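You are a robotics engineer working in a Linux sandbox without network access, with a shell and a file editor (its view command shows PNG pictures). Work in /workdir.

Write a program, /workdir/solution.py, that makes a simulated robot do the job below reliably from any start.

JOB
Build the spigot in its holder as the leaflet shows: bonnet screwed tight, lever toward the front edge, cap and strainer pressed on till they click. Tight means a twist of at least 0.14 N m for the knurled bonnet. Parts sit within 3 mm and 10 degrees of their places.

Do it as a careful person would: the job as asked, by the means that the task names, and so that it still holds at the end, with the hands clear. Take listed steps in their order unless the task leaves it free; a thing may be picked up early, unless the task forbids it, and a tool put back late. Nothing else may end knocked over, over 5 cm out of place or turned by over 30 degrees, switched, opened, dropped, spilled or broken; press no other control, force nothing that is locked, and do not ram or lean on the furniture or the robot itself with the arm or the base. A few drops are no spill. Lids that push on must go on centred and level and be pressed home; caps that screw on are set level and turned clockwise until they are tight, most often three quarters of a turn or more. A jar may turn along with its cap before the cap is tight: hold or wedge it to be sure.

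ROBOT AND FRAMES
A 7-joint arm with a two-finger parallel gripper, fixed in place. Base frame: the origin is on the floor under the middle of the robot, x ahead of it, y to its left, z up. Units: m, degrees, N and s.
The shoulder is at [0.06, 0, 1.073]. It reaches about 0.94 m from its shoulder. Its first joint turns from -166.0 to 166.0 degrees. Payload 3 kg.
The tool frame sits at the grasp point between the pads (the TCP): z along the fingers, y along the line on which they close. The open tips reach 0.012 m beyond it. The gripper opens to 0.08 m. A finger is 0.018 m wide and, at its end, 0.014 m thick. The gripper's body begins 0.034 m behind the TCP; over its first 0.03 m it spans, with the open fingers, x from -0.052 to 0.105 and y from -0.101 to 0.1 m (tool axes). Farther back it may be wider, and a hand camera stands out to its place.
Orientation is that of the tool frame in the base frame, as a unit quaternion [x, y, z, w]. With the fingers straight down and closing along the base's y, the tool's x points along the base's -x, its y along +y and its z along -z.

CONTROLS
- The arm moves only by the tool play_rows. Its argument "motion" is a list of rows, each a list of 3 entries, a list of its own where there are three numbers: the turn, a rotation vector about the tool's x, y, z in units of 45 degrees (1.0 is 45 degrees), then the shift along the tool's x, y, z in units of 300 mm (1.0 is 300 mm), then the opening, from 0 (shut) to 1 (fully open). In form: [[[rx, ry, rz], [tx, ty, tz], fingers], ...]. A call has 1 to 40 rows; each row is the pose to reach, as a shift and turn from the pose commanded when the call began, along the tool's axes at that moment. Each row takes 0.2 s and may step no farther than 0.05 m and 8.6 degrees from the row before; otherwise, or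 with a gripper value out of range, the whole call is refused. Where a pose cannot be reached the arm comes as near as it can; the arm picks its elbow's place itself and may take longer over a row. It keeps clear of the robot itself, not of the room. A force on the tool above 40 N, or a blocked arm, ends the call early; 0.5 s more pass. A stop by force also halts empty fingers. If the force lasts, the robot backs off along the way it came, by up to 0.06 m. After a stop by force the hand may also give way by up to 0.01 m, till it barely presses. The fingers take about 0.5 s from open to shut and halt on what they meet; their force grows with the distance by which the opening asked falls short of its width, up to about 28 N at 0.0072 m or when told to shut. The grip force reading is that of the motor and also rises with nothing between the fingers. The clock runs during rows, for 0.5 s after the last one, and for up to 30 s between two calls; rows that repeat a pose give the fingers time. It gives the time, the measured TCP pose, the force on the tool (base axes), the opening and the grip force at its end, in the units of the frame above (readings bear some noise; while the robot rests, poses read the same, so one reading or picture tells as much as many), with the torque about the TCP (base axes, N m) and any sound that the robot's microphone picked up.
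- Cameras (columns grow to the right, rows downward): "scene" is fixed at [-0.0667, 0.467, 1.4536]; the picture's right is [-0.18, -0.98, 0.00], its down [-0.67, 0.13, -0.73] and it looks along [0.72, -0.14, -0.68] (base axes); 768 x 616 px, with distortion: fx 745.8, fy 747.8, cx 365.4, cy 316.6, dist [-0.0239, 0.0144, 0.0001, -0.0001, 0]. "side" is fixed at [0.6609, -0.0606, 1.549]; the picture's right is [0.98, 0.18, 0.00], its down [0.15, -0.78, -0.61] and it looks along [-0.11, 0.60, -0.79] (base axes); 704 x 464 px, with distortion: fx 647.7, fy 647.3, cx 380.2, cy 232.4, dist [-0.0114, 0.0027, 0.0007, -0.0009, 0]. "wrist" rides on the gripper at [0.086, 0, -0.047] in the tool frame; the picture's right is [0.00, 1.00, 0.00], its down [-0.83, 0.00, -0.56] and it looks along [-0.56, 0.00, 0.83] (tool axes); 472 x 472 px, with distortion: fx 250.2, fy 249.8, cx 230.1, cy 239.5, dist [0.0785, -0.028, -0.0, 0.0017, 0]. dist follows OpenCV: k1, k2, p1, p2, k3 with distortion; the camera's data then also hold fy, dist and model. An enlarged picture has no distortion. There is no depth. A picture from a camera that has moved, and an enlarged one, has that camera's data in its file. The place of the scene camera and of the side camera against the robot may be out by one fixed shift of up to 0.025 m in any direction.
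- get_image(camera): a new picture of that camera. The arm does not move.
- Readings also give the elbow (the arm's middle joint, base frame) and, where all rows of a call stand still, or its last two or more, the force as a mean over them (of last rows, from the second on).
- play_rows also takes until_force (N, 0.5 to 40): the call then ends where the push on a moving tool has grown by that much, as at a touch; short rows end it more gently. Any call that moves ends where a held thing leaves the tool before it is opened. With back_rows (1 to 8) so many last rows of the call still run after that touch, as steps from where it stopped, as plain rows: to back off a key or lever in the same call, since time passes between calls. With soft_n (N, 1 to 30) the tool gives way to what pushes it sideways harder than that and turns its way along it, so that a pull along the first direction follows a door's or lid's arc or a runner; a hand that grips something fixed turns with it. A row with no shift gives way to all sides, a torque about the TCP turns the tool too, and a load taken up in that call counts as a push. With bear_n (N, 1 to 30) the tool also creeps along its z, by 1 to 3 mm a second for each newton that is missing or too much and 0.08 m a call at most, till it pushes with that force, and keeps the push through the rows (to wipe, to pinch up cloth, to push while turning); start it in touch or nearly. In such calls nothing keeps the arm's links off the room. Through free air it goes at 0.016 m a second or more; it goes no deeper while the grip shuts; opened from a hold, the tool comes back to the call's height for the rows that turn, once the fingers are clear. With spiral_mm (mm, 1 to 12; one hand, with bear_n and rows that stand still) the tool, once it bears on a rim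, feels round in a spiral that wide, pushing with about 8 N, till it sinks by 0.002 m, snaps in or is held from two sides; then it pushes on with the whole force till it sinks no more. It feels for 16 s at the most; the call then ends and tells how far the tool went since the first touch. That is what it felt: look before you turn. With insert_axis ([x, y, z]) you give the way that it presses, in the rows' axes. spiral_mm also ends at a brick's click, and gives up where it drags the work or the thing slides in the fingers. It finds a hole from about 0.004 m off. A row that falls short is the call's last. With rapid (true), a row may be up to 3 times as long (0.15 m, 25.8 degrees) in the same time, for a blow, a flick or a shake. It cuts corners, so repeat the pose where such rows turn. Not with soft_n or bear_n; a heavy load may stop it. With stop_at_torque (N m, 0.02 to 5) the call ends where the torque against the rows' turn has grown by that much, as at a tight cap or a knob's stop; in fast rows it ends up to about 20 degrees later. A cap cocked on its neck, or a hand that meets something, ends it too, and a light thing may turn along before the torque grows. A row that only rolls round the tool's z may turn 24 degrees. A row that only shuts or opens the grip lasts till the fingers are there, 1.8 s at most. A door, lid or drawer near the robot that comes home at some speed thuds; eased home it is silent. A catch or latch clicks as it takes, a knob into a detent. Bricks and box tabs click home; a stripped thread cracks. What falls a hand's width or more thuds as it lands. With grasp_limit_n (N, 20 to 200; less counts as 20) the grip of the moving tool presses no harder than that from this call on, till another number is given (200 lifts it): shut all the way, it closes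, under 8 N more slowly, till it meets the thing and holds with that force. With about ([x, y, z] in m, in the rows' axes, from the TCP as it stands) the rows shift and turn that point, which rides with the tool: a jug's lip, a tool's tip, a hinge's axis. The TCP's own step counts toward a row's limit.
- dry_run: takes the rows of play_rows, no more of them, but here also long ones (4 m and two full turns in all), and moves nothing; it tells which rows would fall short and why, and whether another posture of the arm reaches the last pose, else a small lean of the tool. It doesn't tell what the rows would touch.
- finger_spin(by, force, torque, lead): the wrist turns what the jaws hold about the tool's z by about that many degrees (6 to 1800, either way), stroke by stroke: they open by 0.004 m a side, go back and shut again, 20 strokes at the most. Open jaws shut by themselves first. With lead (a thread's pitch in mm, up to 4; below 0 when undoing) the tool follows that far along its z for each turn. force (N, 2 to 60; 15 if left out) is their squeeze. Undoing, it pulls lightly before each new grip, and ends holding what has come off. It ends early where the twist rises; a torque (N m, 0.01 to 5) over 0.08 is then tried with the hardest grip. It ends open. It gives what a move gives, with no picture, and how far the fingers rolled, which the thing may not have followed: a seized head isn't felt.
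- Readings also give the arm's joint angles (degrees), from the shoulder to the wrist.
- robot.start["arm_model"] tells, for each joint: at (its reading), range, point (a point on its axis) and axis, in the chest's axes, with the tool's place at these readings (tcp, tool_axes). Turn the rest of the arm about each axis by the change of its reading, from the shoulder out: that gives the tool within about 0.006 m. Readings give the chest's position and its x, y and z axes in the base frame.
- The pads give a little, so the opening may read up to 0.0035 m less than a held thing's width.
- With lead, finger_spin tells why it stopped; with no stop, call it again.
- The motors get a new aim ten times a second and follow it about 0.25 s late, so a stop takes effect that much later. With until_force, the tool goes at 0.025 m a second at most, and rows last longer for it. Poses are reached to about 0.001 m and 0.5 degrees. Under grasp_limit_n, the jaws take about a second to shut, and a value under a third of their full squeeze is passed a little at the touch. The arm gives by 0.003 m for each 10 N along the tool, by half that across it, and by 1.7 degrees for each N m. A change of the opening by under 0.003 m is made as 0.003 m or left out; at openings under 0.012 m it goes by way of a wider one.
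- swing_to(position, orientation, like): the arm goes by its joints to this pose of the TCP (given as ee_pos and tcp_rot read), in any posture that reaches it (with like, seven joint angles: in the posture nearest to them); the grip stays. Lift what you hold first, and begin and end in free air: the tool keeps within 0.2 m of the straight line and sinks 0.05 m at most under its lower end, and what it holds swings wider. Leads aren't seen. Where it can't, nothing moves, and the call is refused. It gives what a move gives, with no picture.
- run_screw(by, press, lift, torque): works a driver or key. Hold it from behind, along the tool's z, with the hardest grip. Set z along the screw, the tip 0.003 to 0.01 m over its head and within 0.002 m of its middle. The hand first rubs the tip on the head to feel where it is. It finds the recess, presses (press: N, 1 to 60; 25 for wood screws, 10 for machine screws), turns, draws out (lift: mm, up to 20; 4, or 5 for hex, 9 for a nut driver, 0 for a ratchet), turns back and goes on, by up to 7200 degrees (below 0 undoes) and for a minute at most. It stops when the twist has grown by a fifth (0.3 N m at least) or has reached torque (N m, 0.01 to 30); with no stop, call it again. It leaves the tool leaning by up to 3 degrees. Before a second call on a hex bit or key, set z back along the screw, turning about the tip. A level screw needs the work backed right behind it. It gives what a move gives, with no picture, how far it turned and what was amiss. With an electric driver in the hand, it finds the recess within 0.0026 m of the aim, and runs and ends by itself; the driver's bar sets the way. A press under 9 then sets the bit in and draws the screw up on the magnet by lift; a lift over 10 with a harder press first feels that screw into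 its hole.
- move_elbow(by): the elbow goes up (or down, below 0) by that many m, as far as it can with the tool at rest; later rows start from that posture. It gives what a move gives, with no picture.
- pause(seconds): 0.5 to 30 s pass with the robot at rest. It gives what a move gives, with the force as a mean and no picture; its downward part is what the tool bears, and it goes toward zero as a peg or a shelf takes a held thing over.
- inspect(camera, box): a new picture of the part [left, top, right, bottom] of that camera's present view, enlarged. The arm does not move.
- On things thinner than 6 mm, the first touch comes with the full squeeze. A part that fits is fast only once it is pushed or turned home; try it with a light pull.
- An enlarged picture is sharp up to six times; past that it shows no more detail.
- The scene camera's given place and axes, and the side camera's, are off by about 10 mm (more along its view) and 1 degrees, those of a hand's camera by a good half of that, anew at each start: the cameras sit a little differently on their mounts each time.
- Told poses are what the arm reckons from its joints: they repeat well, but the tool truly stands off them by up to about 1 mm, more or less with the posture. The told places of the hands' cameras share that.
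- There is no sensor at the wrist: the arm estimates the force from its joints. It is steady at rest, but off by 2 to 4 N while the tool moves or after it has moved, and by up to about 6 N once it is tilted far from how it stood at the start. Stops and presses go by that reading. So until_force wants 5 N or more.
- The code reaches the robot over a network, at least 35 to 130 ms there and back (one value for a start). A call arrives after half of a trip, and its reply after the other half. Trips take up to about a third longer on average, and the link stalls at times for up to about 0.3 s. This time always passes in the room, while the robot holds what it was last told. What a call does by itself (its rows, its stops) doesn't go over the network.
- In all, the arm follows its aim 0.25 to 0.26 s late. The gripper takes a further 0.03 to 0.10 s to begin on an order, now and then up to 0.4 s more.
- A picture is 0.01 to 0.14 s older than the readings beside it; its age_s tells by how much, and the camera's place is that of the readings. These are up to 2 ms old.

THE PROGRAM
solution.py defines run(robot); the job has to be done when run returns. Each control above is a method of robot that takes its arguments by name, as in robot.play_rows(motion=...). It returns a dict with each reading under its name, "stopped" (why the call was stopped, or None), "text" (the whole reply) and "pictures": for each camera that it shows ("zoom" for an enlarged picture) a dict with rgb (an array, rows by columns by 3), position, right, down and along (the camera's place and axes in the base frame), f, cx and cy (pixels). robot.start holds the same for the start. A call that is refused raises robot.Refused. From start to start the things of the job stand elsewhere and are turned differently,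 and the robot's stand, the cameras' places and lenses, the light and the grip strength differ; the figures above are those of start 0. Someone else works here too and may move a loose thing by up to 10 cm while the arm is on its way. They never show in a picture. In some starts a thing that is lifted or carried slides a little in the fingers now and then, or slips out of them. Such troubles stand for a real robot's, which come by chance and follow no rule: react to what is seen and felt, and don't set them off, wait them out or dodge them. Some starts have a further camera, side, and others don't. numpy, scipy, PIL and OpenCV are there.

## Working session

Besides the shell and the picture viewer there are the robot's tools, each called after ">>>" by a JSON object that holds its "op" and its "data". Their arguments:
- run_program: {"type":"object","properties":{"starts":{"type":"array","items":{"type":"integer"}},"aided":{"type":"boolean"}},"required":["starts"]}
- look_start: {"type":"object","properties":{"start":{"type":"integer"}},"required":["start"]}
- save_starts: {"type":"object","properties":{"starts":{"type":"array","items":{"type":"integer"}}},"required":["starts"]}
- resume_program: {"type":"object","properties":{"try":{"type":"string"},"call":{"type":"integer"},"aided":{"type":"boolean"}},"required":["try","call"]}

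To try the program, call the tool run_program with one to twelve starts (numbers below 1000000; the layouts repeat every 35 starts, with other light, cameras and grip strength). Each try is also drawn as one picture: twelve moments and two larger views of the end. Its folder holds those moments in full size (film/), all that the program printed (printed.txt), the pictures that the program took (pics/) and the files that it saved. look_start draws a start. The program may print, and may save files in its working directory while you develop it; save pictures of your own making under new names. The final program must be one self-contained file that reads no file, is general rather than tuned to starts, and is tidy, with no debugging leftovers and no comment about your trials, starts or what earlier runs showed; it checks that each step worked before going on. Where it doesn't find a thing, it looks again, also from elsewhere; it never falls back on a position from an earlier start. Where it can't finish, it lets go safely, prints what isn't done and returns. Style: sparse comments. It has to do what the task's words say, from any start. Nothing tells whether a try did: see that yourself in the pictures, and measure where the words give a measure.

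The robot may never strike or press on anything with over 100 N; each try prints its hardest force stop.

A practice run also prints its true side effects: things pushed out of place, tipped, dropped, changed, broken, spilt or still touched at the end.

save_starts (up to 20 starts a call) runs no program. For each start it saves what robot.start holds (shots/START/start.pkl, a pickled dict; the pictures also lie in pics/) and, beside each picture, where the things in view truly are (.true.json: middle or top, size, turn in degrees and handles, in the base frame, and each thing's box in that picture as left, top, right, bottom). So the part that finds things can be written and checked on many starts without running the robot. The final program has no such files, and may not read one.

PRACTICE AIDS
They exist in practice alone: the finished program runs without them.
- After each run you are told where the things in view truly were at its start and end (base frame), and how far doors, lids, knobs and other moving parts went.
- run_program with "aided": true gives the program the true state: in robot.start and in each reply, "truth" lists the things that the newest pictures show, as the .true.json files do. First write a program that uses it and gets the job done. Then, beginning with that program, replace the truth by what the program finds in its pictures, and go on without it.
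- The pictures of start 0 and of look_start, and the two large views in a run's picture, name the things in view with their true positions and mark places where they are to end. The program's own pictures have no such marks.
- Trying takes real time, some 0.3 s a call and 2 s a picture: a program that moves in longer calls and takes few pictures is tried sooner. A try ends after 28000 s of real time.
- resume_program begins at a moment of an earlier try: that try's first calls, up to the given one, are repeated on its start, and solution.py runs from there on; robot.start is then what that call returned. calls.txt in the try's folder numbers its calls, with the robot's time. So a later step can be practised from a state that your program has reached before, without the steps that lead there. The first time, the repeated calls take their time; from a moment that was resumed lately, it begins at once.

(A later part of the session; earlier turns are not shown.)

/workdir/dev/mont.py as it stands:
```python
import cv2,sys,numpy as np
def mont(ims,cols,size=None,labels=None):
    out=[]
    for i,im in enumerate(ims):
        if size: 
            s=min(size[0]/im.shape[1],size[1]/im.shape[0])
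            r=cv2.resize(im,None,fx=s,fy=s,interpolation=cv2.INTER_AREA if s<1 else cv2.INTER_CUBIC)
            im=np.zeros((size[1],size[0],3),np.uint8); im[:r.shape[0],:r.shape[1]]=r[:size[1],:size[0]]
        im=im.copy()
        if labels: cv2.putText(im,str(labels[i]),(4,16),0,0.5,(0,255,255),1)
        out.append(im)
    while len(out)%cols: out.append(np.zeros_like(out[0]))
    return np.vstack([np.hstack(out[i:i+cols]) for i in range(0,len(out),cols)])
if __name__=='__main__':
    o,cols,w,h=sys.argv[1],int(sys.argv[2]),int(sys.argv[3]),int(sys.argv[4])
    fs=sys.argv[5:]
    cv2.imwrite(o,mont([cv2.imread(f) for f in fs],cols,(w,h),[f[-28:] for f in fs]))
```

```bash
cd /workdir; cat src/j_job.py
```

```text
# ---------------------------------------------------------------- taking and leaving parts

class Hands(Bench):

    def __init__(self, robot):
        super().__init__(robot)
        self.planner, self.width, self.squashed = Planner(self.room), 0.0, False

    def confirm(self, name, extent):
        """Looks closely at a part where it is thought to lie; it is forgotten if it isn't there."""
        shape, T = SHAPES[name], self.poses[name]
        view = self.sight(name, T, 2 * shape.radius + 2 * extent + 6)
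        wobble = 0.2 if abs(T[2, 2]) > 0.999 else 3
        guesses, slack = [T, T @ turn(Z, 180)] if name == "body" else [T], (5, 5, 0.5, wobble, wobble, 6)
        stayed, moved = refine(shape, T, [view], slack), search(shape, guesses, [view], (extent, extent, 0), 1.5, slack, keep=6)
        note("   stayed", stayed[1], (inv(T) @ stayed[0])[:3, 3], "moved", moved[1], (inv(T) @ moved[0])[:3, 3])
        T = max((stayed[0], stayed[1] + 0.04), moved, key=lambda fit: fit[1] * self.likeness(name, fit[0], view))[0]
        if name in ("liner", "core"):
            T = max((T @ turn(Z, a) for a in range(0, PARTS[name].period, 5)), key=lambda P: support(shape, P, [view]))
        T, score = refine(shape, T, [view], (0.5, 0.5, 0.2, 0.3, 0.3, 3), (0.5, 0.25), axes=T[:3, :3])
        note(name, "lies", T, score, "change", inv(self.poses[name]) @ T, view, [(shape, T)])
        self.poses[name] = T
        if score < 0.36 or self.likeness(name, T, view) < ALIKE:
            self.last_seen[name] = self.poses.pop(name)[:3, 3]
            raise Again(f"the {name} is not where it was")

    def in_hand(self):
        """Measures how the part sits in the fingers."""
        arm, name = self.arm, self.holding
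        if arm.opening < 0.5 * self.width or arm.reply["grasp_force"] < 1:
            self.lose()
        view = self.sight(name, arm.tool @ self.held, 2 * SHAPES[name].radius + 20)
        prior, axes = view.tool @ self.held, view.tool[:3, :3]
        if self.squashed:
            # The picture can't tell both a ring's width and its distance.
            starts, play = [(ring_shape(name, arm.opening + more), prior) for more in (0, 0.5, 1, 1.5, 2)], 0.02
        else:
            starts, play = [(SHAPES[name], shift(*axes @ step) @ prior) for step in (0 * X, 3 * X, -3 * X, 3 * Z, -3 * Z)], 2
        fits = [(*refine(shape, T, [view], (play, 0.3, 2, 1, 4, 1.5), (2.5, 1.5, 0.8, 0.4, 0.25), prior, axes), shape) for shape, T in starts]
        T, score, shape = max(fits, key=lambda fit: fit[1])
        if score < FOUND:
            slid = [view.tool @ turn(Y, a) @ self.held for a in range(-30, 31, 6)]
            T, score = max((T, score), search(shape, slid, [view], (10, 10, 10), 2, (3, 3, 3, 4, 4, 4)), key=lambda fit: fit[1])
        note("in hand", inv(view.tool) @ T, score, "change", (inv(view.tool) @ T - self.held)[:3, 3], rotvec(inv(view.tool) @ T @ inv(self.held)), "open", arm.opening, arm.reply["grasp_force"], view, [(shape, T)])
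        if score > 0.3:
            self.held = inv(view.tool) @ T

    def lose(self):
        name, self.holding = self.holding, None
        self.fallen.add(name)
        self.last_seen[name] = self.arm.tool[:3, 3]
        raise Again(f"the {name} has left the fingers")

    def grasp(self, name, choose):
        """Shuts the fingers on a part by the hold that choose(its pose) gives. False if that gives none."""
        arm = self.arm
        for attempt in range(5):
            hold = choose(self.poses[name])
            if hold is None:
                return False
            self.poses[name], self.width, tool = hold.lying, hold.width, hold.lying @ hold.grasp
            note(name, "plan lean %.0f roll %.0f" % (between(-Z, tool[:3, 2]), arm.joints.roll(tool)), "G", hold.grasp, hold.width)
            off = inv(arm.tool) @ tool @ BACK
            if attempt and norm(off[:3, 3]) < 12 and norm(rotvec(off)) < 16:
                break
            arm.asked = self.width + PLAY
            if not self.go(tool @ BACK):
                raise Again(f"the way to the {name} is not clear")
            self.confirm(name, 8)
        arm.asked = self.width + PLAY
        arm.move(tool @ BACK)
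        try:
            if arm.move(tool @ shift(z=-12), 8, until_force=8):
                raise Again(f"the fingers met something above the {name}")
            self.confirm(name, 3)
            if arm.move(shift(*(self.poses[name] - hold.lying)[:3, 3]) @ tool, 4, until_force=8):
                raise Again(f"the fingers met something beside the {name}")
        except Again:
            arm.move(tool @ BACK)
            raise
        self.holding, self.held = name, inv(arm.tool) @ self.poses.pop(name)
        self.squashed = name in RINGS and hold.across
        if self.squashed:
            self.held = self.held @ turn(Z, heading(self.held[1, :3]) - 90)
        arm.grip(self.width - 3 if self.squashed and name == "gasket" else 0)
        return True

    def lift(self):
        self.arm.move(shift(z=25) @ self.arm.aim, 8)
        self.in_hand()

    def let_go(self):
        arm = self.arm
        arm.ease()
        self.poses[self.holding], self.holding = arm.tool @ self.held, None
        arm.grip(self.width + PLAY)
        arm.move(arm.aim @ BACK, 12)

    def set_down(self):
        """Leaves the held part on a free spot of the bench."""
        arm, name = self.arm, self.holding
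        for _ in range(4):
            way, before = self.planner.leave(name, self.held, self.width), self.held
            if way is None:
                break
            T, height = way
            note(name, "set down at", inv(self.poses["holder"]) @ T, height)
            arrived = self.go(shift(z=20) @ T @ inv(self.held))
            self.in_hand()
            if arrived and abs(self.held - before).max() < 1:
                arm.move(shift(z=height - 0.3) @ T @ inv(self.held), 3, loaded=True, until_force=6)
                self.let_go()
                self.poses[name] = shift(z=-height) @ self.poses[name]
                return
        raise Unfinished(f"there is no room to set the {name} down")

    def move_aside(self, name):
        if self.grasp(name, lambda T: self.planner.plan_aside(name, T, self.arm.tool)):
            self.lift()
            self.set_down()
            return True
        return False


# ---------------------------------------------------------------- the job

class Job(Hands):

    def seat(self, name):
        return self.poses[PARTS[name].base] @ PARTS[name].seat

    def remeasure(self, names, slack, followers, size):
        """Fits things on the holder afresh, as one piece; their followers are taken to have moved with them."""
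        T, shape = self.poses[names[0]], Shape()
        for name in names:
            shape.add(SHAPES[name], inv(T) @ self.poses[name])
        shape.finished(SHAPES[names[0]].middle)
        view = self.sight(names[0], T, size)
        view.screens = [screen for screen in view.screens if all(screen[0] is not SHAPES[name] for name in names)]
        guesses = [T @ shift(x) for x in (0, -1.3, 1.3, -2.6, 2.6, -4, 4) if abs(x) < 3 * slack[0] - 0.6]
        P, score = max((refine(shape, P, [view], slack, (0.8, 0.4, 0.25), T, T[:3, :3]) for P in guesses), key=lambda fit: fit[1])
        note("   again", names[0], inv(T) @ P, score, view, [(shape, P)])
        if score > 0.35:
            for other in {*names, *followers}:
                self.poses[other] = P @ inv(T) @ self.poses[other]

    def check_base(self, name):
        self.remeasure(["holder"], (0.6, 0.6, 0.6, 0, 0, 0), self.built, 125)
        if self.built:
            stack = [other for other in ("body", "bonnet") if other in self.built and other != name or other == "body"]
            self.remeasure(stack, (1.6, 0.5, 0.05, 0, 0, 1.5), self.built, 120)
        if PARTS[name].base == "core" and "cap" not in self.built:
            self.remeasure(["core"], (0.4, 0.4, 0.05, 0.3, 0.3, 2), (), 75)

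    def shank_error(self):
        """The shift from where the shank's tip is thought to be to where it is seen."""
        shape, T = SHAPES["shank"], self.poses["body"]
        view = self.sight("body", T @ shift(*shape.middle - SHAPES["body"].middle), 45)
        P = search(shape, [T], [view], (1.5, 1.5, 1.5), 0.5, (0.5, 0.5, 0.5, 0, 0, 0))[0]
        P, score = refine(shape, P, [view], (0.5, 0.7, 0.5, 0, 0, 0), (0.4, 0.25), T, T[:3, :3])
        note("   shank", (inv(T) @ P)[:3, 3], score, view, [(shape, P)])
        return shift(*(P - T)[:3, 3] * (score > FOUND))

    def insert(self):
        """Brings the held part to its base and in, and lets it go there."""
        arm, name = self.arm, self.holding
        part = PARTS[name]
        for attempt in range(5):
            way = self.planner.deliver(name, self.seat(name), self.held, self.width)
            if way is None:
                break
            relative, drop, error = inv(self.poses[part.base]) @ way[0], way[1], np.eye(4)

            def tool_at(short):
                return error @ self.poses[part.base] @ relative @ shift(z=short) @ inv(self.held)

            note(name, "deliver lean %.0f roll %.0f drop %.1f" % (between(-Z, tool_at(0)[:3, 2]), arm.joints.roll(tool_at(0)), drop))
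            hover, before = tool_at(part.mouth + HOVER), self.held
            perch = tool_at(part.mouth + 16) @ shift(y=-22 if attempt % 2 else 22)
            roomy = self.room.gap(arm.joints.path(hover, perch, 8), self.width, apply(self.held, skin_of(name))) > 3
            arrived = self.go(perch if roomy else hover)
            self.in_hand()
            if not arrived or abs(self.held - before).max() > 2:
                continue
            self.check_base(name)
            arm.move(tool_at(part.mouth + HOVER))
            self.in_hand()
            if name in ON_SHANK:
                error = self.shank_error()
            arm.settle(tool_at(part.mouth + 3))
            arm.clicked = False
            arm.move(tool_at(drop - 0.5), 2.5, loaded=True, until_force=part.force)
            self.in_hand()
            off = inv(error @ self.poses[part.base] @ relative) @ arm.tool @ self.held
            note(name, "inserted", off, arm.force, arm.clicked)
            if off[2, 3] < part.caught:
                return self.let_go()
            arm.move(tool_at(part.mouth + HOVER), 5)
            self.in_hand()
        self.set_down()
        raise Again(f"the {name} would not go in")

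    def shortfall(self, name):
        """How far a part on the holder is from its seat, as seen from here; None if it isn't to be seen there."""
        self.check_base(name)
        part, shape, seat = PARTS[name], SHAPES[name], self.seat(name)
        seat = seat @ turn(Z, heading((inv(seat) @ self.poses.get(name, seat))[:3, 0]))
        view = self.sight(name, seat @ shift(z=part.caught / 2), 2 * shape.radius + part.caught + 14)
        loose = dict(seal=20, gasket=10).get(name, 0)
        guesses = [seat @ shift(z=z) @ turn(cocked) for z in np.arange(1, part.caught + 4, 3) for cocked in grid((loose, loose, 0), 10)]
        T = search(shape, guesses, [view], (1.5, 1.5, 1.5), 0.5, np.repeat([0.5, 2 + loose / 3], 3), keep=6)[0]
        prior = frame(T[:3, :3], apply(seat, (0, 0, (inv(seat) @ T)[2, 3])))
        play = 0.7 if loose or name == "body" else 0.3
        slack = play, play, 3, 2, 2, 4 if part.period else 0
        T, score = refine(shape, T, [view], slack, (0.4, 0.25), prior, seat[:3, :3])
        note(name, "on base", inv(self.seat(name)) @ T, score, view, [(shape, T)])
        if score < FOUND or between(view.eye - seat[:3, 3], seat[:3, 2]) < 18 or self.likeness(name, T, view) < ALIKE:
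            return None
        self.poses[name] = T
        if name not in self.built:
            self.built.append(name)
        return (inv(seat) @ T)[2, 3]

    def measure(self, name):
        """The same, from other sides too if need be."""
        short = self.shortfall(name)
        for _ in self.circle(apply(self.seat(name), SHAPES[name].middle), 3) if short is None else ():
            if (short := self.shortfall(name)) is not None:
                break
        if short is None:
            self.built = [other for other in self.built if other != name]
            self.poses.pop(name, None)
            self.fallen.add(name)
            raise Again(f"the {name} is not on its base")
        return short

    def press(self, name, press, short, force):
        """Pushes a part toward its seat with the fingertips. Returns how far from the press's end they stopped."""
        arm, base = self.arm, PARTS[name].base
        end = self.planner.pressing(name, press, self.seat(name), short)
        if end is None:
            raise Unfinished(f"there is no room to press the {name} home")
        note(name, "press lean %.0f roll %.0f" % (between(-Z, end[:3, 2]), arm.joints.roll(end)))
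        relative, way, arm.asked = inv(self.poses[base]) @ end, -self.seat(name)[:3, 2], press.opening
        before = shift(*-(short - press.leaves + 4) * way)
        if not self.go(before @ end @ BACK):
            return short
        self.check_base(name)
        end, off = self.poses[base] @ relative, (self.poses[name] - self.seat(name))[:3, 3]
        off = np.clip(off - way * (off @ way), -1.3, 1.3) * (name == "seal")
        arm.move(shift(*off) @ before @ end, 10, until_force=8)
        arm.push(end, way, force, 0.5 if press.aside else 4, name in CLICKING, off)
        felt = (end - arm.tool)[:3, 3] @ way
        arm.move(before @ end, 8)
        arm.move(before @ end @ BACK, 15)
        return felt

    def press_home(self, name, short):
        for press in PRESSES[name]:
            for harder in (0, 5, 10, 10):
                if self.arm.clicked and short < 2 if name in CLICKING else short < press.leaves + 0.7:
                    break
                felt, short = self.press(name, press, short, press.force + harder), self.measure(name)
                note(name, "felt", felt, "seen", short)
                if short < press.leaves + 2:
                    short = min(short, press.leaves + max(felt, 0))
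        note("   truth", truths(self.arm, name, "body"))
        if name in CLICKING and not self.arm.clicked:
            self.doubts.append(f"the {name} was not heard to click")
        seat = self.seat(name)
        self.poses[name] = seat @ turn(Z, heading((inv(seat) @ self.poses[name])[:3, 0])) @ shift(z=max(short, 0))
        return short

    def screw(self, short):
        """Turns the bonnet down till it is tight."""
        arm = self.arm
        for _ in range(5):
            tools = [self.seat("bonnet") @ shift(z=short) @ touch(PARTS["bonnet"].floor, a, 0) for a in range(0, 360, 10)]
            tool, before = tools[int(np.argmin(self.planner.costs(tools)))], self.poses["body"]
            arm.asked = PARTS["bonnet"].grips[0].width + PLAY
            if not self.go(tool @ BACK):
                continue
            self.check_base("bonnet")
            stuck = arm.move(shift(*(self.poses["body"] - before)[:3, 3]) @ tool, 8, until_force=8)
            tight = not stuck and any(arm.spin(720, 0.27, 2) for _ in range(3))
            arm.move(arm.aim @ BACK, 12)
            short = self.measure("bonnet")
            if tight and short < 1:
                return short
        raise Unfinished("the bonnet is not tight")

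    def read_core(self):
        """The bonnet may have dragged the core round."""
        view = self.sight("core", self.poses["core"] @ shift(z=20), 45)
        guesses = [self.poses["body"] @ PARTS["liner"].seat @ turn(Z, a) for a in range(-90, 90, 6)]
        fits = [refine(SHAPES["core"], T, [view], (0.6, 0.6, 0.2, 0.3, 0.3, 3), (0.8, 0.4, 0.25)) for T in guesses]
        self.poses["core"], score = max(fits, key=lambda fit: fit[1])
        note("core after bonnet", inv(self.poses["holder"]) @ self.poses["core"], score, np.array([10 * f[1] for f in fits]), view, [(SHAPES["core"], self.poses["core"])])

    def yaw(self, name):
        return heading((inv(self.poses["holder"]) @ self.poses[name])[:3, 0])

    def point_lever(self):
        """Turns the lever toward the front edge; it has some play on the core, so it first goes a little farther."""
        for _ in range(3):
            yaw = self.yaw("lever")
            note("lever yaw", yaw, "core", self.yaw("core"), truths(self.arm, "bonnet", "core", "lever", "seal"))
            if abs(yaw) < 4 or not self.grasp("lever", lambda T: self.planner.plan_shift("lever", T, T @ turn(Z, -yaw), self.arm.tool)):
                return
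            start, past = self.arm.tool @ self.held, -yaw - 5 * np.sign(yaw)
            pivot = shift(*start[:3, 3])
            angles = [*np.linspace(0, past, int(abs(past) / 4) + 2), past, -yaw, -yaw]
            self.arm.follow([pivot @ turn(Z, a) @ inv(pivot) @ start @ inv(self.held) for a in angles], loaded=True)
            note("   turned", self.arm.force, np.array(self.arm.reply["moment"]) * 100)
            self.let_go()
            self.poses["core"] = self.poses["core"] @ turn(Z, -self.yaw("core"))
            self.measure("lever")

    def centre_body(self):
        """The pushes along the shank leave the body at one end of its play in the holder; the strainer draws it back."""
        for _ in range(3):
            self.check_base("strainer")
            change = self.seat("body") @ inv(self.poses["body"])
            note("body off", inv(self.seat("body")) @ self.poses["body"])
            if abs(apply(change, [self.poses[name][:3, 3] for name in PARTS]) - [self.poses[name][:3, 3] for name in PARTS]).max() < 1.2:
                return
            if not self.grasp("strainer", lambda T: self.planner.plan_shift("strainer", T, change @ T, self.arm.tool)):
                return
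            goal = self.seat("body") @ PARTS["strainer"].seat
            goal = goal @ turn(Z, heading((inv(goal) @ self.arm.tool @ self.held)[:3, 0]))
            self.arm.move(shift(*(goal - self.arm.tool @ self.held)[:3, 3] * (1, 1, 0)) @ self.arm.aim, 1, until_force=8)
            self.let_go()
            for name in self.built:
                self.poses[name] = self.poses[name] if name == "strainer" else change @ self.poses[name]

    def locate(self, name):
        """Finds a part that has gone astray, on its base or on the bench."""
        if name in self.fallen and norm((self.last_seen.get(name, 0) - self.seat(name)[:3, 3])[:2]) < 60:
            for _ in self.circle(apply(self.seat(name), SHAPES[name].middle), 2):
                if self.shortfall(name) is not None:
                    return
        self.survey(self.last_seen.get(name))
        if name not in self.poses:
            raise Unfinished(f"the {name} was not found")

    def fit(self, name):
        """One step of the leaflet."""
        if name not in self.poses:
            self.locate(name)
        if name not in self.built:
            if not self.grasp(name, lambda T: self.planner.plan(name, T, self.seat(name), self.arm.tool)):
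                if not self.move_aside(name):
                    raise Unfinished(f"the {name} can't be reached")
                raise Again(f"the {name} had to be set down first")
            self.lift()
            self.insert()
        short = self.measure(name)
        if name in PRESSES:
            short = self.press_home(name, short)
        elif name == "bonnet":
            short = self.screw(short)
            self.read_core()
        elif name == "lever":
            self.point_lever()
        if short > 2:
            raise Unfinished(f"the {name} did not go home")

    def persist(self, step, *arguments):
        for _ in range(8):
            try:
                return step(*arguments)
            except Again as trouble:
                note("AGAIN", trouble)
                reason = str(trouble)
        raise Unfinished(reason)

    def make_room(self, name):
        if name not in self.poses:
            self.locate(name)
        self.move_aside(name)

    def prepare(self):
        self.find_holder()
        self.survey()
        self.circle_holder()
        for name in list(hemmed_in(self.room, self.arm.tool)):
            note("hemmed in", name)
            self.persist(self.make_room, name)
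        note("DONE", "prepare")

    def build(self):
        for name in PARTS:
            if name not in self.built:
                self.persist(self.fit, name)
                note("DONE", name)
        self.persist(self.centre_body)

    def withdraw(self):
        arm = self.arm
        if self.holding:
            with suppress(Again, Unfinished):
                self.set_down()
        self.go(shift(z=max(self.room.level + 220 - arm.aim[2, 3], 0)) @ arm.aim)
```

```bash
cd /workdir; cat dev/sum.sh dev/n.sh dev/sv.py dev/lib.py dev/t7.py dev/t27.py; ls runs | tail -20; ls runs/042_start6; df -h /workdir | tail -1
```

```text
#!/bin/bash
for d in /workdir/runs/$1_start*; do echo "== $(basename $d)"; grep -E "AGAIN|FAILED|hemmed|END|heard|body off|lever yaw|set down|no route|passed its limit|blocked" $d/notes.txt | cut -c1-${W:-110}; done
#!/bin/bash
# usage: n.sh run from to  -- compact notes between two patterns
sed -n "/${2:-.}/,/${3:-^NEVER}/p" /workdir/runs/$1/notes.txt | grep -v "again holder" | sed 's/stopped: stopped in row \([0-9]*\): the force.*as far along as the tool got/STOP row \1/; s/; chest.*//' | cut -c1-${W:-165}
# usage: sv.py cols size run sel [run sel ...]
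import sys,pickle,cv2,numpy as np,glob
sys.path.insert(0,'/workdir/dev')
from mont import mont
ims=[];lab=[]; cols,sz=int(sys.argv[1]),int(sys.argv[2]); args=sys.argv[3:]
for run,sel in zip(args[::2],args[1::2]):
    L=pickle.load(open(f'/workdir/runs/{run}/log.pkl','rb'))['views']; idx=[]
    for t in sel.split(','):
        if ':' in t: a,b=t.split(':'); idx+=list(range(len(L)))[slice(int(a) if a else None,int(b) if b else None)]
        elif t: idx.append(int(t)%len(L))
    for i in idx:
        im=cv2.imdecode(L[i]['png'],1)[:,:,::-1].copy()
        for at,ok in L[i].get('marks',[]):
            for a,o in zip(at,ok): cv2.circle(im,tuple(int(round(x*8)) for x in a),10,(0,255,0) if o else (255,0,255),-1,cv2.LINE_AA,3)
        ims.append(im); lab.append(f'{run.split("start")[-1]} #{i}')
cv2.imwrite('/workdir/v/m1.png',mont(ims,cols,(sz,sz),lab))
import glob,os,pickle,sys,time
for _f in sorted(glob.glob('/workdir/src/*.py')): exec(compile(open(_f).read(),_f,'exec'))
from mont import mont
def told(c): return frame(np.array([c['right'],c['down'],c['along']]).T,np.array(c['position'])*1000)
def overlay(view,items,zoom=1):
    im=cv2.resize(view.rgb[:,:,::-1],None,fx=zoom,fy=zoom,interpolation=cv2.INTER_CUBIC).copy()
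    for shape,T in items:
        p,t=visible(shape,T,view)
        if not len(p): continue
        px=max(0.2*view.scale(apply(T,shape.middle)),1.2)
        g=gaps(view,T,p,t,px)[1]
        for a,gg in zip(view.project(apply(T,p)),g):
            cv2.circle(im,tuple(int(round(((x+.5)*zoom-.5)*8)) for x in a),9,(0,255,0) if np.isfinite(gg) else (255,0,255),-1,cv2.LINE_AA,3)
    return im
def logged(run, i):
    d=pickle.load(open(f'/workdir/runs/{run}/log.pkl','rb'))['views'][i]
    v=View(dict(rgb=cv2.imdecode(d['png'],1),f=d['f'],cx=d['centre'][0],cy=d['centre'][1]),d['pose']); v.tool=d['tool']; v.opening=d['opening']; v.truth=d['truth']
    return v
def edge_image(view,zoom=2):
    im=cv2.resize(view.rgb[:,:,::-1],None,fx=zoom,fy=zoom,interpolation=cv2.INTER_CUBIC).copy()
    for a in view.edge_at: cv2.circle(im,tuple(int(round(((x+.5)*zoom-.5)*8)) for x in a),5,(0,0,255),-1,cv2.LINE_AA,3)
    return im
exec(open('dev/lib.py').read()); exec(open('dev/truth.py').read())
import json
def note(*a): pass
def layout(s):
    things={}
    for f in glob.glob(f'shots/{s}/pics/*.true.json'):
        for t in json.load(open(f))['things']: things[t['name']+(str(t['yaw']) if 'bottle' in t['name'] else '')]=t
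    d=pickle.load(open(f'shots/{s}/start.pkl','rb')); room=Room(Joints(d)); room.poses.update(truth_poses(list(things.values())))
    bs=[t for t in things.values() if 'bottle' in t['name']]
    KN={0:(593.6,473.3,-45),1:(435,556.6,0),4:(771.8,85.4,-45),5:(535.3,503.3,0),7:(384.6,555.4,0),8:(535.7,505,0)}
    if s in KN: H=shift(*KN[s][:2],740)@turn(Z,KN[s][2])
    elif bs:
        yaw=-45 if any(round(t['yaw']) in(-70,-45,-20) for t in bs) else 0; b=bs[0]
        H=shift(b['centre'][0]*1000,b['centre'][1]*1000,740)@turn(Z,yaw)@shift(312,5-85*round((b['yaw']-yaw)/25))
    else:
        pic=d['pictures']['scene']; v=View(pic,told_pose(pic)); rest=room.poses.get('rest',room.poses.get('liner'))
        sp=min(holder_spots(v,room.joints.shoulder),key=lambda p:np.linalg.norm(p-rest[:3,3]))
        H=search(SHAPES['holder'],[shift(*sp)@turn(Z,a) for a in (0,-45)],[v],(30,30,0),2,(10,10,0,0,0,0))[0]
    room.poses['holder']=H
    for k in(-1,0,1): room.poses[f'bottle {k}']=H@shift(-312,-5+85*k)
    if 'spigot leaflet' in things: L=things['spigot leaflet']; room.poses['leaflet']=shift(L['centre'][0]*1000,L['centre'][1]*1000,740)@turn(Z,L['yaw'])@shift(y=-96)
    if 'rest' in room.poses:
        for n,P in ON_REST.items(): room.poses[n]=room.poses['rest']@P[0]
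    return room
if __name__=='__main__':
  for s in map(int,sys.argv[1:]):
    room=layout(s)
    if room is None: print(s,'no bottles'); continue
    pl=Planner(room); out=[]; t=time.time()
    for n,p in PARTS.items():
        seat=room.poses[p.base]@p.seat
        if n in room.poses:
            r=pl.plan(n,room.poses[n],seat,DOWN)
            if r is None: out.append(f'{n} NONE')
            else:
                T=r[0]@r[1]; del room.poses[n]; g,drop=pl.deliver(n,seat,inv(r[1]),r.width); g=g@r[1]
                out.append(f'{n[:3]} {between(-Z,T[:3,2]):.0f}>{between(-Z,g[:3,2]):.0f}'+('' if r.width==p.grips[0].width else f'w{r.width:.0f}')+('' if drop==p.drop else f'd{drop:.0f}'))
        else: out.append(f'{n[:3]} ?')
        room.poses[n]=seat
        if n in PRESSES: e=pl.pressing(n,PRESSES[n][-1],seat,p.drop); out[-1]+=' pNONE' if e is None else f' p{between(-Z,e[:3,2]):.0f}'
    print(s,'|'.join(out),f'{time.time()-t:.0f}s',flush=True)
# replay confirm offline on logged pictures
exec(open('dev/lib.py').read())
import re
OUT=[]
def note(*a):
    if a[0].strip()=='stayed': OUT.append('stayed %.2f %s moved %.2f %s'%(a[1],a[2].round(1),a[4],a[5].round(1)))
    if len(a)>1 and str(a[1])=='lies': OUT.append('=> %.2f %s'%(a[3],a[5][:3,3].round(1)))
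    if a[0].strip()=='colour': OUT.append('colour %.2f %s %s'%(a[2],a[3].round(1),a[4]))
which=sys.argv[1]
for run in sys.argv[2:]:
    D=pickle.load(open(f'runs/{run}/log.pkl','rb'))['views']
    def V(i):
        d=D[i]; v=View(dict(rgb=cv2.imdecode(d['png'],1),f=d['f'],cx=d['centre'][0],cy=d['centre'][1]),d['pose']); v.tool=d['tool']; return v
    job=Job.__new__(Job); job.holding=None; job.built=[]; job.last_seen={}; job.bench=bench_tints(V(0),D[-1]['poses']['holder']); print(run)
    class A: pass
    job.arm=A()
    for line in open(f'runs/{run}/notes.txt'):
        m=re.match(r'c\d+ (\w+) lies \[.*\] (\d\.\d\d) change \[(\S+ \S+ \S+).*#(\d+)',line)
        if not m or not re.match(which,m[1]): continue
        n,i=m[1],int(m[4]); job.poses=dict(D[i]['poses']); job.arm.look=lambda *a:V(i); job.arm.opening=D[i]['opening']
        OUT.clear()
        try: job.confirm(n,8)
        except Again: OUT.append('AGAIN')
        print(i,n,'old',m[2],m[3],'|',*OUT)
039_start0
039_start1
039_start2
039_start4
040_start0
040_start1
040_start2
040_start4
041_start0
041_start1
041_start3
041_start4
042_start10
042_start11
042_start4
042_start5
042_start6
042_start7
042_start8
042_start9
calls.txt
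film
film.png
log.pkl
notes.txt
pics
printed.txt
solution.py
state_body.pkl
state_core.pkl
state_liner.pkl
state_prepare.pkl
/dev/vda        252G  6.3G   75G   8% /
```

```bash
cd /workdir; grep -n "" runs/042_start6/notes.txt | sed -n '1,400p' | cut -c1-220 | awk 'NR>60' | head -120
```

```text
61:c83    push -22.0 lag 5.5 [-3.1, -1.4, 9.2] [-0.2, 0.1, 22.0] False
62:c84    push -22.0 lag 6.7 [-1.6, -1.5, 13.3] [0.0, 0.2, 20.7] False
63:c85    push -20.7 lag 6.5 [-1.9, -1.3, 13.2] [-0.3, 0.1, 18.0] False
64:c86    push -18.0 lag 6.3 [-2.8, -1.6, 12.6] [-0.1, 0.0, 15.3] False
65:c87    push -15.3 lag 6.3 [-2.0, -1.0, 13.2] [-0.2, 0.1, 12.8] False
66:c88    push -12.8 lag 6.3 [-3.0, -0.8, 13.8] [-0.3, -0.1, 10.3] False
67:c89    push -10.3 lag 6.6 [-3.5, -0.4, 14.8] [-0.2, 0.0, 8.1] False
68:c90    push -8.1 lag 6.8 [-2.9, -1.5, 14.5] [-0.1, -0.1, 5.8] False
69:c91    push -5.8 lag 6.6 [-3.6, -2.1, 14.2] [-0.2, 0.1, 3.1] False
70:c92    push -3.1 lag 6.9 [-2.8, -0.2, 12.9] [-0.1, 0.0, 0.9] False
71:c93    push -0.9 lag 8.6 [-3.8, -2.0, 16.9] [-0.2, 0.0, 0.1] False
72:c94    push -0.1 lag 11.0 [-5.5, -3.4, 21.9] [-0.2, 0.0, 0.0] False
73:c95    push -0.0 lag 13.4 [-4.2, -3.6, 25.4] [-0.2, 0.0, -0.1] False
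74:c96    push 0.1 lag 15.9 [-5.9, -3.0, 31.2] [-0.1, 0.0, -0.1] False
75:c99    again holder [0.01 -0.02 0.06 | 0.0 0.0 0.0] 0.86 #44
76:c100    again body [0.08 -0.24 -0.00 | 0.0 -0.0 0.6] 0.61 #45
77:c101 liner on base [0.2 0.0 1.7 | z 0.002 0.007 1.000 yaw 90.1] 0.75 #46
78:c101 liner felt -0.08 seen 1.69
79:c101 liner press lean 0 roll -33
80:c103    again holder [0.10 0.11 -0.00 | 0.0 0.0 0.0] 0.82 #47
81:c104    again body [0.11 -0.16 0.00 | -0.0 0.0 -0.7] 0.62 #48
82:c106    push -5.8 lag 0.5 [-2.4, 0.3, 0.2] [0.1, -0.2, 3.8] False
83:c107    push -3.8 lag 0.8 [-1.8, 0.8, 2.3] [-0.0, -0.1, 1.6] False
84:c108    push -1.6 lag 3.2 [-3.5, -0.9, 7.7] [0.1, -0.2, 1.5] False
85:c109    push -1.5 lag 5.7 [-2.7, -1.4, 11.3] [-0.0, -0.1, 1.5] False
86:c110    push -1.5 lag 7.6 [-4.4, -1.0, 16.8] [-0.2, 0.1, 0.9] False
87:c111    push -0.9 lag 9.9 [-5.7, -2.6, 21.3] [-0.1, 0.1, 0.7] False
88:c112    push -0.7 lag 12.2 [-3.8, -3.1, 23.7] [-0.1, -0.0, 0.5] False
89:c113    push -0.5 lag 13.5 [-2.5, -0.5, 25.2] [-0.2, -0.2, -0.7] False
90:c116    again holder [0.12 0.16 -0.05 | 0.0 0.0 0.0] 0.81 #49
91:c117    again body [-0.42 -0.46 -0.00 | -0.0 -0.0 0.4] 0.68 #50
92:c118 liner on base [0.2 0.1 -0.0 | z -0.019 0.008 1.000 yaw 90.1] 0.71 #51
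93:c118 liner felt -0.70 seen -0.01
94:c118    truth [('body', [0.523, 0.402, 0.792], -44.0, 0), ('liner', [0.523, 0.403, 0.793], -134.0, 2)]
95:c118 DONE liner
96:c118 core plan lean 0 roll -51 G [-0.0 0.0 46.2 | z 0.000 -0.000 -1.000 yaw 150.0] 10.00
97:c120    stayed 0.70 [0.2, 1.3, 0.7] moved 0.70 [0.2, 1.3, 0.7]
98:c120 core lies [698.3 432.7 739.7 | z -0.001 -0.000 1.000 yaw 113.8] 0.71 change [0.12 1.31 0.80 | 0.2 0.0 -0.9] #52
99:c120 core plan lean 0 roll -65 G [-0.0 0.0 46.2 | z 0.000 -0.000 -1.000 yaw 165.0] 10.00
100:c123    stayed 0.72 [-0.0, -0.2, 0.0] moved 0.72 [-0.0, -0.2, 0.0]
101:c123 core lies [698.4 432.8 739.7 | z -0.000 -0.001 1.000 yaw 115.8] 0.72 change [-0.05 -0.19 0.06 | 0.0 -0.0 2.0] #53
102:c127 in hand [0.4 -0.3 46.8 | z -0.010 0.006 -1.000 yaw 164.0] 0.78 change [0.3, -0.8, 0.2] [0.5, 0.5, 1.0] open 9.20 32.90 #54
103:c127 core deliver lean 1 roll 11 drop 0.0
104:c129 in hand [0.5 -0.3 46.7 | z -0.008 0.007 -1.000 yaw 164.3] 0.73 change [0.0, -0.0, -0.0] [0.1, -0.1, 0.4] open 9.20 32.80 #55
105:c130    again holder [-0.16 -0.20 -0.01 | 0.0 0.0 0.0] 0.77 #56
106:c131    again body [-0.09 0.06 -0.00 | 0.0 -0.0 0.0] 0.70 #57
107:c133 in hand [0.5 -0.3 46.8 | z -0.010 0.006 -1.000 yaw 164.6] 0.74 change [0.1, 0.0, 0.0] [-0.0, 0.1, 0.3] open 9.20 32.80 #58
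108:c136 in hand [0.3 -0.3 46.7 | z -0.001 0.006 -1.000 yaw 164.8] 0.69 change [-0.2, -0.0, -0.1] [0.0, -0.5, 0.2] open 9.20 33.00 #59
109:c136 core inserted [0.92 -0.07 -0.52 | -0.1 -0.5 -0.3] [1.6, -0.8, 0.1] False
110:c139    again holder [-0.07 0.05 -0.01 | 0.0 0.0 0.0] 0.76 #60
111:c140    again body [-0.09 -0.02 0.00 | 0.0 0.0 0.1] 0.66 #61
112:c141 core on base [0.29 0.20 0.09 | -0.1 -0.4 0.6] 0.65 #62
113:c141 DONE core
114:c141 seal plan lean 1 roll -11 G [-0.0 -0.0 7.0 | z 0.000 0.000 -1.000 yaw -90.0] 25.70
115:c143    stayed 0.76 [-0.5, -0.2, 0.2] moved 0.76 [-0.5, -0.2, 0.2]
116:c143 seal lies [681.3 316.2 754.8 | z 0.021 0.005 1.000 yaw -52.4] 0.76 change [-0.47 -0.22 0.23 | 0.1 -0.0 -0.2] #63
117:c143 seal plan lean 1 roll -26 G [0.0 -0.0 7.0 | z -0.000 0.000 -1.000 yaw -75.0] 25.70
118:c146    stayed 0.70 [-0.1, -0.0, 0.4] moved 0.70 [-0.1, -0.0, 0.4]
119:c146 seal lies [681.2 316.2 755.2 | z 0.021 0.003 1.000 yaw -52.9] 0.70 change [-0.06 -0.08 0.47 | 0.1 0.1 -0.5] #64
120:c150 in hand [0.9 -0.1 7.0 | z 0.007 0.002 -1.000 yaw -180.0] 0.61 change [-0.0, 0.0, -0.3] [0.2, -0.5, 0.0] open 24.20 32.70 #65
121:c150 seal deliver lean 0 roll -40 drop 22.0
122:c151    stopped: stopped in row 4: the held thing left the tool; the commanded pose is now the measured one [1.0, 0.1, -1.1]
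123:c151 AGAIN the seal has left the fingers
124:c155 rest [636.9 281.1 739.6 | z 0.000 0.000 1.000 yaw -52.1] 0.77
125:c156 seal on rest [-2.72 56.72 15.04 | 0.8 -0.2 -0.0] 0.66 #68
126:c156 seal plan lean 20 roll -61 G [0.8 -0.8 9.4 | z -0.242 0.242 -0.940 yaw -45.0] 25.70
127:c158    stayed 0.19 [-0.0, 0.1, 0.0] moved 0.20 [-3.0, 2.5, -0.3]
128:c158 seal lies [680.0 318.1 754.7 | z -0.014 -0.006 1.000 yaw -52.0] 0.19 change [0.00 0.07 0.04 | 0.0 0.0 0.1] #69
129:c158 AGAIN the seal is not where it was
130:c161 rest [636.4 281.2 739.5 | z 0.000 0.000 1.000 yaw -52.1] 0.84
131:c162 seal on rest [-2.90 56.90 14.94 | 0.7 0.1 0.0] 0.60 #72
132:c162 seal plan lean 21 roll -61 G [0.8 -0.8 9.4 | z -0.242 0.242 -0.940 yaw -45.0] 25.70
133:c164    stayed 0.19 [0.1, 0.4, 0.0] moved 0.19 [0.1, 0.4, 0.0]
134:c164 seal lies [679.9 318.6 754.4 | z -0.008 -0.010 1.000 yaw -52.0] 0.19 change [0.12 0.38 0.01 | 0.0 0.0 0.1] #73
135:c164 AGAIN the seal is not where it was
136:c167 rest [636.5 281.2 739.4 | z 0.000 0.000 1.000 yaw -52.1] 0.84
137:c168 seal on rest [-2.89 56.92 14.97 | 0.9 0.6 0.0] 0.64 #76
138:c168 seal plan lean 21 roll -61 G [0.8 -0.8 9.4 | z -0.242 0.242 -0.940 yaw -45.0] 25.70
139:c170    stayed 0.20 [-0.0, 0.5, 0.1] moved 0.19 [-0.2, 0.7, 0.1]
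140:c170 seal lies [680.0 318.9 754.4 | z -0.005 -0.017 1.000 yaw -52.2] 0.20 change [-0.04 0.54 0.09 | -0.0 -0.0 -0.1] #77
141:c170 AGAIN the seal is not where it was
142:c173 rest [636.6 281.2 739.2 | z 0.000 0.000 1.000 yaw -52.1] 0.82
143:c174 seal on rest [-2.94 56.85 14.94 | 0.8 0.5 0.0] 0.64 #80
144:c174 seal plan lean 21 roll -61 G [0.8 -0.8 9.4 | z -0.242 0.242 -0.940 yaw -45.0] 25.70
145:c176    stayed 0.16 [-0.1, 0.2, 0.1] moved 0.20 [-0.7, 0.9, 0.2]
146:c176 seal lies [679.9 319.5 754.4 | z -0.005 -0.015 1.000 yaw -51.9] 0.20 change [-0.72 0.87 0.19 | -0.0 0.0 0.2] #81
147:c176 AGAIN the seal is not where it was
148:c179 rest [636.7 281.3 739.1 | z 0.000 0.000 1.000 yaw -52.1] 0.82
149:c180 seal on rest [-2.87 56.94 14.95 | 0.8 0.4 0.0] 0.64 #84
150:c180 seal plan lean 21 roll -61 G [0.8 -0.8 9.4 | z -0.242 0.242 -0.940 yaw -45.0] 25.70
151:c182    stayed 0.18 [-0.2, 0.7, 0.2] moved 0.19 [-0.4, 1.0, 0.1]
152:c182 seal lies [680.3 319.2 754.3 | z -0.006 -0.014 1.000 yaw -52.0] 0.19 change [-0.25 0.78 0.19 | -0.0 -0.0 0.1] #85
153:c182 AGAIN the seal is not where it was
154:c185 rest [636.4 281.0 739.0 | z 0.000 0.000 1.000 yaw -52.1] 0.87
155:c186 seal on rest [-2.95 57.07 14.94 | 0.6 0.2 0.0] 0.63 #88
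156:c186 seal plan lean 21 roll -61 G [1.3 -1.3 11.2 | z -0.242 0.242 -0.940 yaw -45.0] 25.70
157:c188    stayed 0.19 [0.1, 0.4, 0.1] moved 0.21 [-3.4, 3.1, -0.0]
158:c188 seal lies [680.0 318.5 754.0 | z -0.008 -0.010 1.000 yaw -52.1] 0.19 change [0.12 0.39 0.07 | 0.1 0.0 0.0] #89
159:c188 AGAIN the seal is not where it was
160:c191 rest [636.9 280.8 738.9 | z 0.000 0.000 1.000 yaw -52.1] 0.85
161:c192 seal on rest [-3.07 57.00 14.94 | 0.9 -0.2 0.0] 0.60 #92
162:c192 seal plan lean 20 roll -61 G [1.3 -1.3 11.2 | z -0.242 0.242 -0.940 yaw -45.0] 25.70
163:c194    stayed 0.13 [0.1, -0.0, -0.1] moved 0.22 [-4.0, 3.2, 0.0]
164:c194 seal lies [680.0 323.3 753.9 | z -0.016 -0.006 1.000 yaw -52.4] 0.22 change [-3.97 3.17 0.05 | 0.0 -0.1 -0.2] #93
165:c194 AGAIN the seal is not where it was
166:c194 FAILED Traceback (most recent call last):
167:  File "solution.py", line 1922, in run
168:    job.build()
169:    ~~~~~~~~~^^
170:  File "solution.py", line 1842, in build
171:    self.persist(self.fit, name)
172:    ~~~~~~~~~~~~^^^^^^^^^^^^^^^^
173:  File "solution.py", line 1823, in persist
174:    raise Unfinished(reason)
175:<run_path>.Unfinished: the seal is not where it was
176:
177:c195 END cpu 200 real 520
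```

```bash
cd /workdir; W=200 dev/n.sh 042_start9 "spin" "lever inserted" | head -30; echo; W=200 dev/n.sh 042_start8 "holder" "DONE body" | head -60
```

```text
c218    spin None 720.00 6 [483.6 505.2 823.6 | z 0.011 0.006 -1.000 yaw -90.0] : [0.2499, 0.18, 1.2689]
c219    spin the twist at the wrist rose to the torque asked for 361.00 5 [483.1 506.0 821.9 | z 0.010 0.007 -1.000 yaw -110.8] 3]
c222    again body [-1.67 0.01 -0.00 | -0.0 0.0 -0.4] 0.28 #96
c223 bonnet on base [-1.2 0.7 -0.6 | z -0.000 0.000 1.000 yaw 59.8] 0.77 #97
c224 core after bonnet [-0.46 -0.07 38.37 | 0.2 0.0 2.9] 0.27 [1.3, 1.2, 1.3, 2.1, 1.8, 1.7, 1.6, 1.6, 2.2, 2.2, 1.5, 1.3, 1.2, 1.7, 1.3, 2.7, 2.5, 2.4, 1.7, 1.7, 1.6, 1.8, 1.2, 1.1, 1.1, 1.2, 2.2, 2.
c224 DONE bonnet
c224 lever plan lean 1 roll -33 G [-0.0 -21.1 13.6 | z 0.000 0.000 -1.000 yaw 180.0] 61.90
c226    stayed 0.84 [-0.7, -0.4, -0.3] moved 0.84 [-0.7, -0.4, -0.3]
c226 lever lies [511.8 417.7 739.7 | z -0.005 -0.014 1.000 yaw 74.0] 0.85 change [-0.68 -0.38 -0.28 | 0.0 0.1 0.1] #99
c226 lever plan lean 1 roll -33 G [-0.0 -21.1 13.6 | z 0.000 0.000 -1.000 yaw 180.0] 61.90
c229    stayed 0.81 [-0.3, 0.2, 0.0] moved 0.81 [-0.3, 0.2, 0.0]
c229 lever lies [511.5 417.5 739.7 | z -0.005 -0.010 1.000 yaw 73.8] 0.82 change [-0.29 0.24 -0.00 | -0.1 0.2 -0.1] #100
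c233 in hand [0.1 21.1 14.0 | z -0.027 -0.004 -1.000 yaw 180.0] 0.84 change [0.4, 0.1, 0.0] [-0.3, 1.2, -0.3] open 61.20 24.10 #101
c233 lever deliver lean 2 roll 46 drop 0.0
c235 in hand [-0.6 21.2 14.4 | z -0.009 -0.006 -1.000 yaw 179.9] 0.81 change [-0.7, 0.1, 0.4] [-0.1, -1.1, -0.1] open 61.20 24.00 #102
c237    again body [0.05 -0.14 0.01 | -0.0 -0.0 -0.1] 0.60 #104
c238    again core [-0.16 0.21 -0.00 | -0.0 -0.0 0.7] 0.25 #105
c240 in hand [-0.6 21.2 14.4 | z -0.009 -0.004 -1.000 yaw 179.9] 0.79 change [0.0, 0.0, 0.0] [0.1, -0.0, 0.0] open 61.20 23.60 #106
c242    STOP row 11 [0.8, 0.6, 1.8]
c243 in hand [-0.7 21.3 14.5 | z -0.005 -0.006 -1.000 yaw 179.9] 0.82 change [-0.1, 0.1, 0.0] [-0.1, -0.2, -0.0] open 61.20 24.00 #107
c243 lever inserted [0.97 0.73 10.25 | 0.7 -0.3 0.2] [0.8, 0.6, 1.8] False

c5 holder [541.81 505.30 731.24 | -0.5 -0.2 -0.2] 0.89
c7 calibration 1 2 [-0.77 4.31 -9.48 | 0.3 -0.2 0.1] [535.06 504.86 739.36 | -0.0 -0.0 -0.1] 0.36
c7 bench [-1.4, -0.7, 47.5]
c10 rest [656.79 563.22 739.27 | 0.0 0.0 2.1] 0.74
c11 seal on rest [-0.12 55.68 14.69 | -1.5 0.1 -0.0] 0.82 #6
c12 gasket on rest [-0.3 0.3 21.9 | z 1.000 -0.002 -0.015 yaw 180.0] 0.78 #7
c13 strainer on rest [-15.7 -56.4 18.2 | z 0.999 -0.004 -0.053 yaw -180.0] 0.67 #8
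c14 spot [0.00 140.00 14.00 | 0.0 0.0 0.1] body 0.52 #9
c15 spot [0.15 121.14 25.05 | 0.0 0.0 0.1] body 0.47 #10
c16 spot [50.00 -140.00 14.00 | 0.0 0.0 0.1] core 0.69 #11
c17 spot [54.53 -141.85 34.02 | 0.0 0.0 0.1] core 0.70 #12
c18 spot [-45.00 -100.00 14.00 | 0.0 0.0 0.1] lever 0.88 #13
c19 spot [100.00 -95.00 14.00 | 0.0 0.0 0.1] cap 0.87 #14
c20 spot [-150.00 -75.00 14.00 | 0.0 0.0 0.1] liner 0.54 #15
c21 spot [-177.36 -79.33 17.21 | 0.0 0.0 0.1] liner 0.54 #16
c22 spot [-10.00 -210.00 14.00 | 0.0 0.0 0.1] None 0 #17
c23 spot [55.00 -210.00 14.00 | 0.0 0.0 0.1] None 0 #18
c24 spot [30.00 70.00 14.00 | 0.0 0.0 0.1] None 0 #19
c25 spot [-85.00 35.00 14.00 | 0.0 0.0 0.1] None 0 #20
c28 spot [-100.00 45.00 14.00 | 0.0 0.0 0.1] bonnet 0.82 #22
c30 calibration 2 2 [-0.69 4.60 -9.59 | 0.4 -0.3 0.1] [535.92 505.48 739.28 | 0.0 -0.0 -0.1] 0.38
c32 calibration 3 2 [-0.60 4.48 -9.38 | 0.3 -0.3 0.2] [535.65 504.98 738.94 | -0.0 -0.1 -0.3] 0.78
c34 calibration 4 2 [-0.59 4.46 -9.40 | 0.3 -0.2 0.2] [535.66 504.91 738.99 | -0.0 -0.1 -0.3] 0.78
c34 DONE prepare
c34 body plan lean 0 roll -86 G [-0.0 -0.0 35.2 | z 0.000 0.000 -1.000 yaw -150.0] 34.10
c36    stayed 0.45 [-0.2, 0.2, 0.1] moved 0.45 [-0.2, 0.2, 0.1]
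c36 body lies [535.4 625.8 739.4 | z -0.002 -0.001 1.000 yaw 109.8] 0.45 change [-0.20 0.19 0.08 | 0.0 0.0 1.2] #26
c36 body plan lean 0 roll -87 G [-0.0 -0.0 35.2 | z 0.000 0.000 -1.000 yaw -150.0] 34.10
c39    stayed 0.53 [0.5, 0.3, -0.2] moved 0.53 [0.5, 0.3, -0.2]
c39 body lies [535.0 626.1 739.2 | z -0.004 0.002 1.000 yaw 110.9] 0.54 change [0.43 0.23 -0.23 | -0.1 0.2 1.1] #27
c43 in hand [0.4 0.2 35.4 | z -0.011 -0.004 -1.000 yaw -151.5] 0.53 change [0.5, -0.2, -0.2] [-0.1, 0.4, -0.2] open 33.60 26.10 #28
c43 body deliver lean 1 roll 19 drop 0.0
c45 in hand [-0.0 0.2 35.6 | z -0.006 -0.007 -1.000 yaw -151.4] 0.54 change [-0.4, -0.0, 0.2] [-0.2, -0.3, 0.1] open 33.60 26.10 #29
c48 in hand [-0.1 0.2 35.6 | z -0.006 -0.008 -1.000 yaw -151.8] 0.54 change [-0.1, 0.0, 0.0] [-0.0, -0.0, -0.5] open 33.60 25.70 #31
c51 in hand [-0.1 0.2 35.7 | z -0.012 -0.010 -1.000 yaw -151.9] 0.53 change [0.0, 0.0, 0.1] [-0.1, 0.4, -0.0] open 33.60 25.70 #32
c51 body inserted [0.55 0.58 3.38 | 0.0 0.2 -0.4] [-1.5, 0.1, 4.8] False
c56 body on base [0.38 0.08 0.16 | 0.1 0.1 -0.4] 0.50 #34
c56 DONE body
c69    again body [-0.01 0.18 0.00 | -0.0 0.0 0.4] 0.44 #40
c71 in hand [-0.3 -0.1 27.5 | z -0.011 0.004 -1.000 yaw -165.1] 0.71 change [0.1, 0.0, -0.1] [-0.0, 0.1, 0.0] open 24.80 25.90 #41
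c73    STOP row 9 [-1.0, -1.7, -0.7]
c74 in hand [-0.3 -0.0 27.5 | z -0.011 0.003 -1.000 yaw -165.2] 0.72 change [-0.0, 0.0, -0.0] [-0.1, 0.0, -0.1] open 24.80 25.90 #42
c74 liner inserted [0.39 -0.76 25.15 | -0.0 -0.0 -0.1] [-1.0, -1.7, -0.7] False
c78    again body [0.13 -0.03 0.00 | -0.0 -0.0 -0.1] 0.32 #44
c79 liner on base [0.6 0.3 25.2 | z 0.005 -0.005 1.000 yaw 89.7] 0.76 #45
c79 liner press lean 0 roll -43
c82    again body [0.14 -0.07 -0.00 | 0.0 -0.0 0.1] 0.37 #47
c84    push -27.4 lag -0.4 [-0.3, 0.2, 1.4] [0.2, -0.0, 24.5] False
c85    push -24.5 lag 1.3 [-1.4, -1.3, 4.3] [0.1, 0.2, 23.7] False
c86    push -23.7 lag 3.7 [-0.2, -1.3, 7.2] [0.1, 0.4, 23.6] False
c87    push -23.6 lag 6.1 [-1.3, -2.1, 10.5] [0.0, 0.6, 23.5] False
c88    push -23.5 lag 8.3 [-1.6, -0.6, 15.0] [0.0, 0.6, 23.2] False
c89    push -23.2 lag 9.0 [-1.6, -0.2, 15.9] [0.0, 0.6, 21.4] False
c90    push -21.4 lag 10.7 [-2.2, -1.1, 18.5] [0.3, 0.6, 20.6] False
c91    push -20.6 lag 10.6 [0.3, -0.6, 17.5] [-0.1, 0.2, 18.0] False
c92    push -18.0 lag 10.8 [0.5, -1.0, 18.6] [0.2, 0.2, 15.7] False
c93    push -15.7 lag 10.3 [0.4, -2.0, 18.4] [0.2, 0.3, 12.7] False
c94    push -12.7 lag 11.2 [-3.5, -3.6, 18.6] [0.1, 0.4, 11.1] False
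c95    push -11.1 lag 10.7 [-1.9, 0.2, 16.4] [-0.1, 0.2, 8.1] False
c96    push -8.1 lag 11.0 [-3.8, -1.5, 17.1] [0.2, 0.5, 5.9] False
```

```bash
cd /workdir; python3 dev/sv.py 4 400 042_start9 96,97,98,105 042_start8 9,10,26,27 042_start8 15,16,28,34
```

```text
(no output)
```

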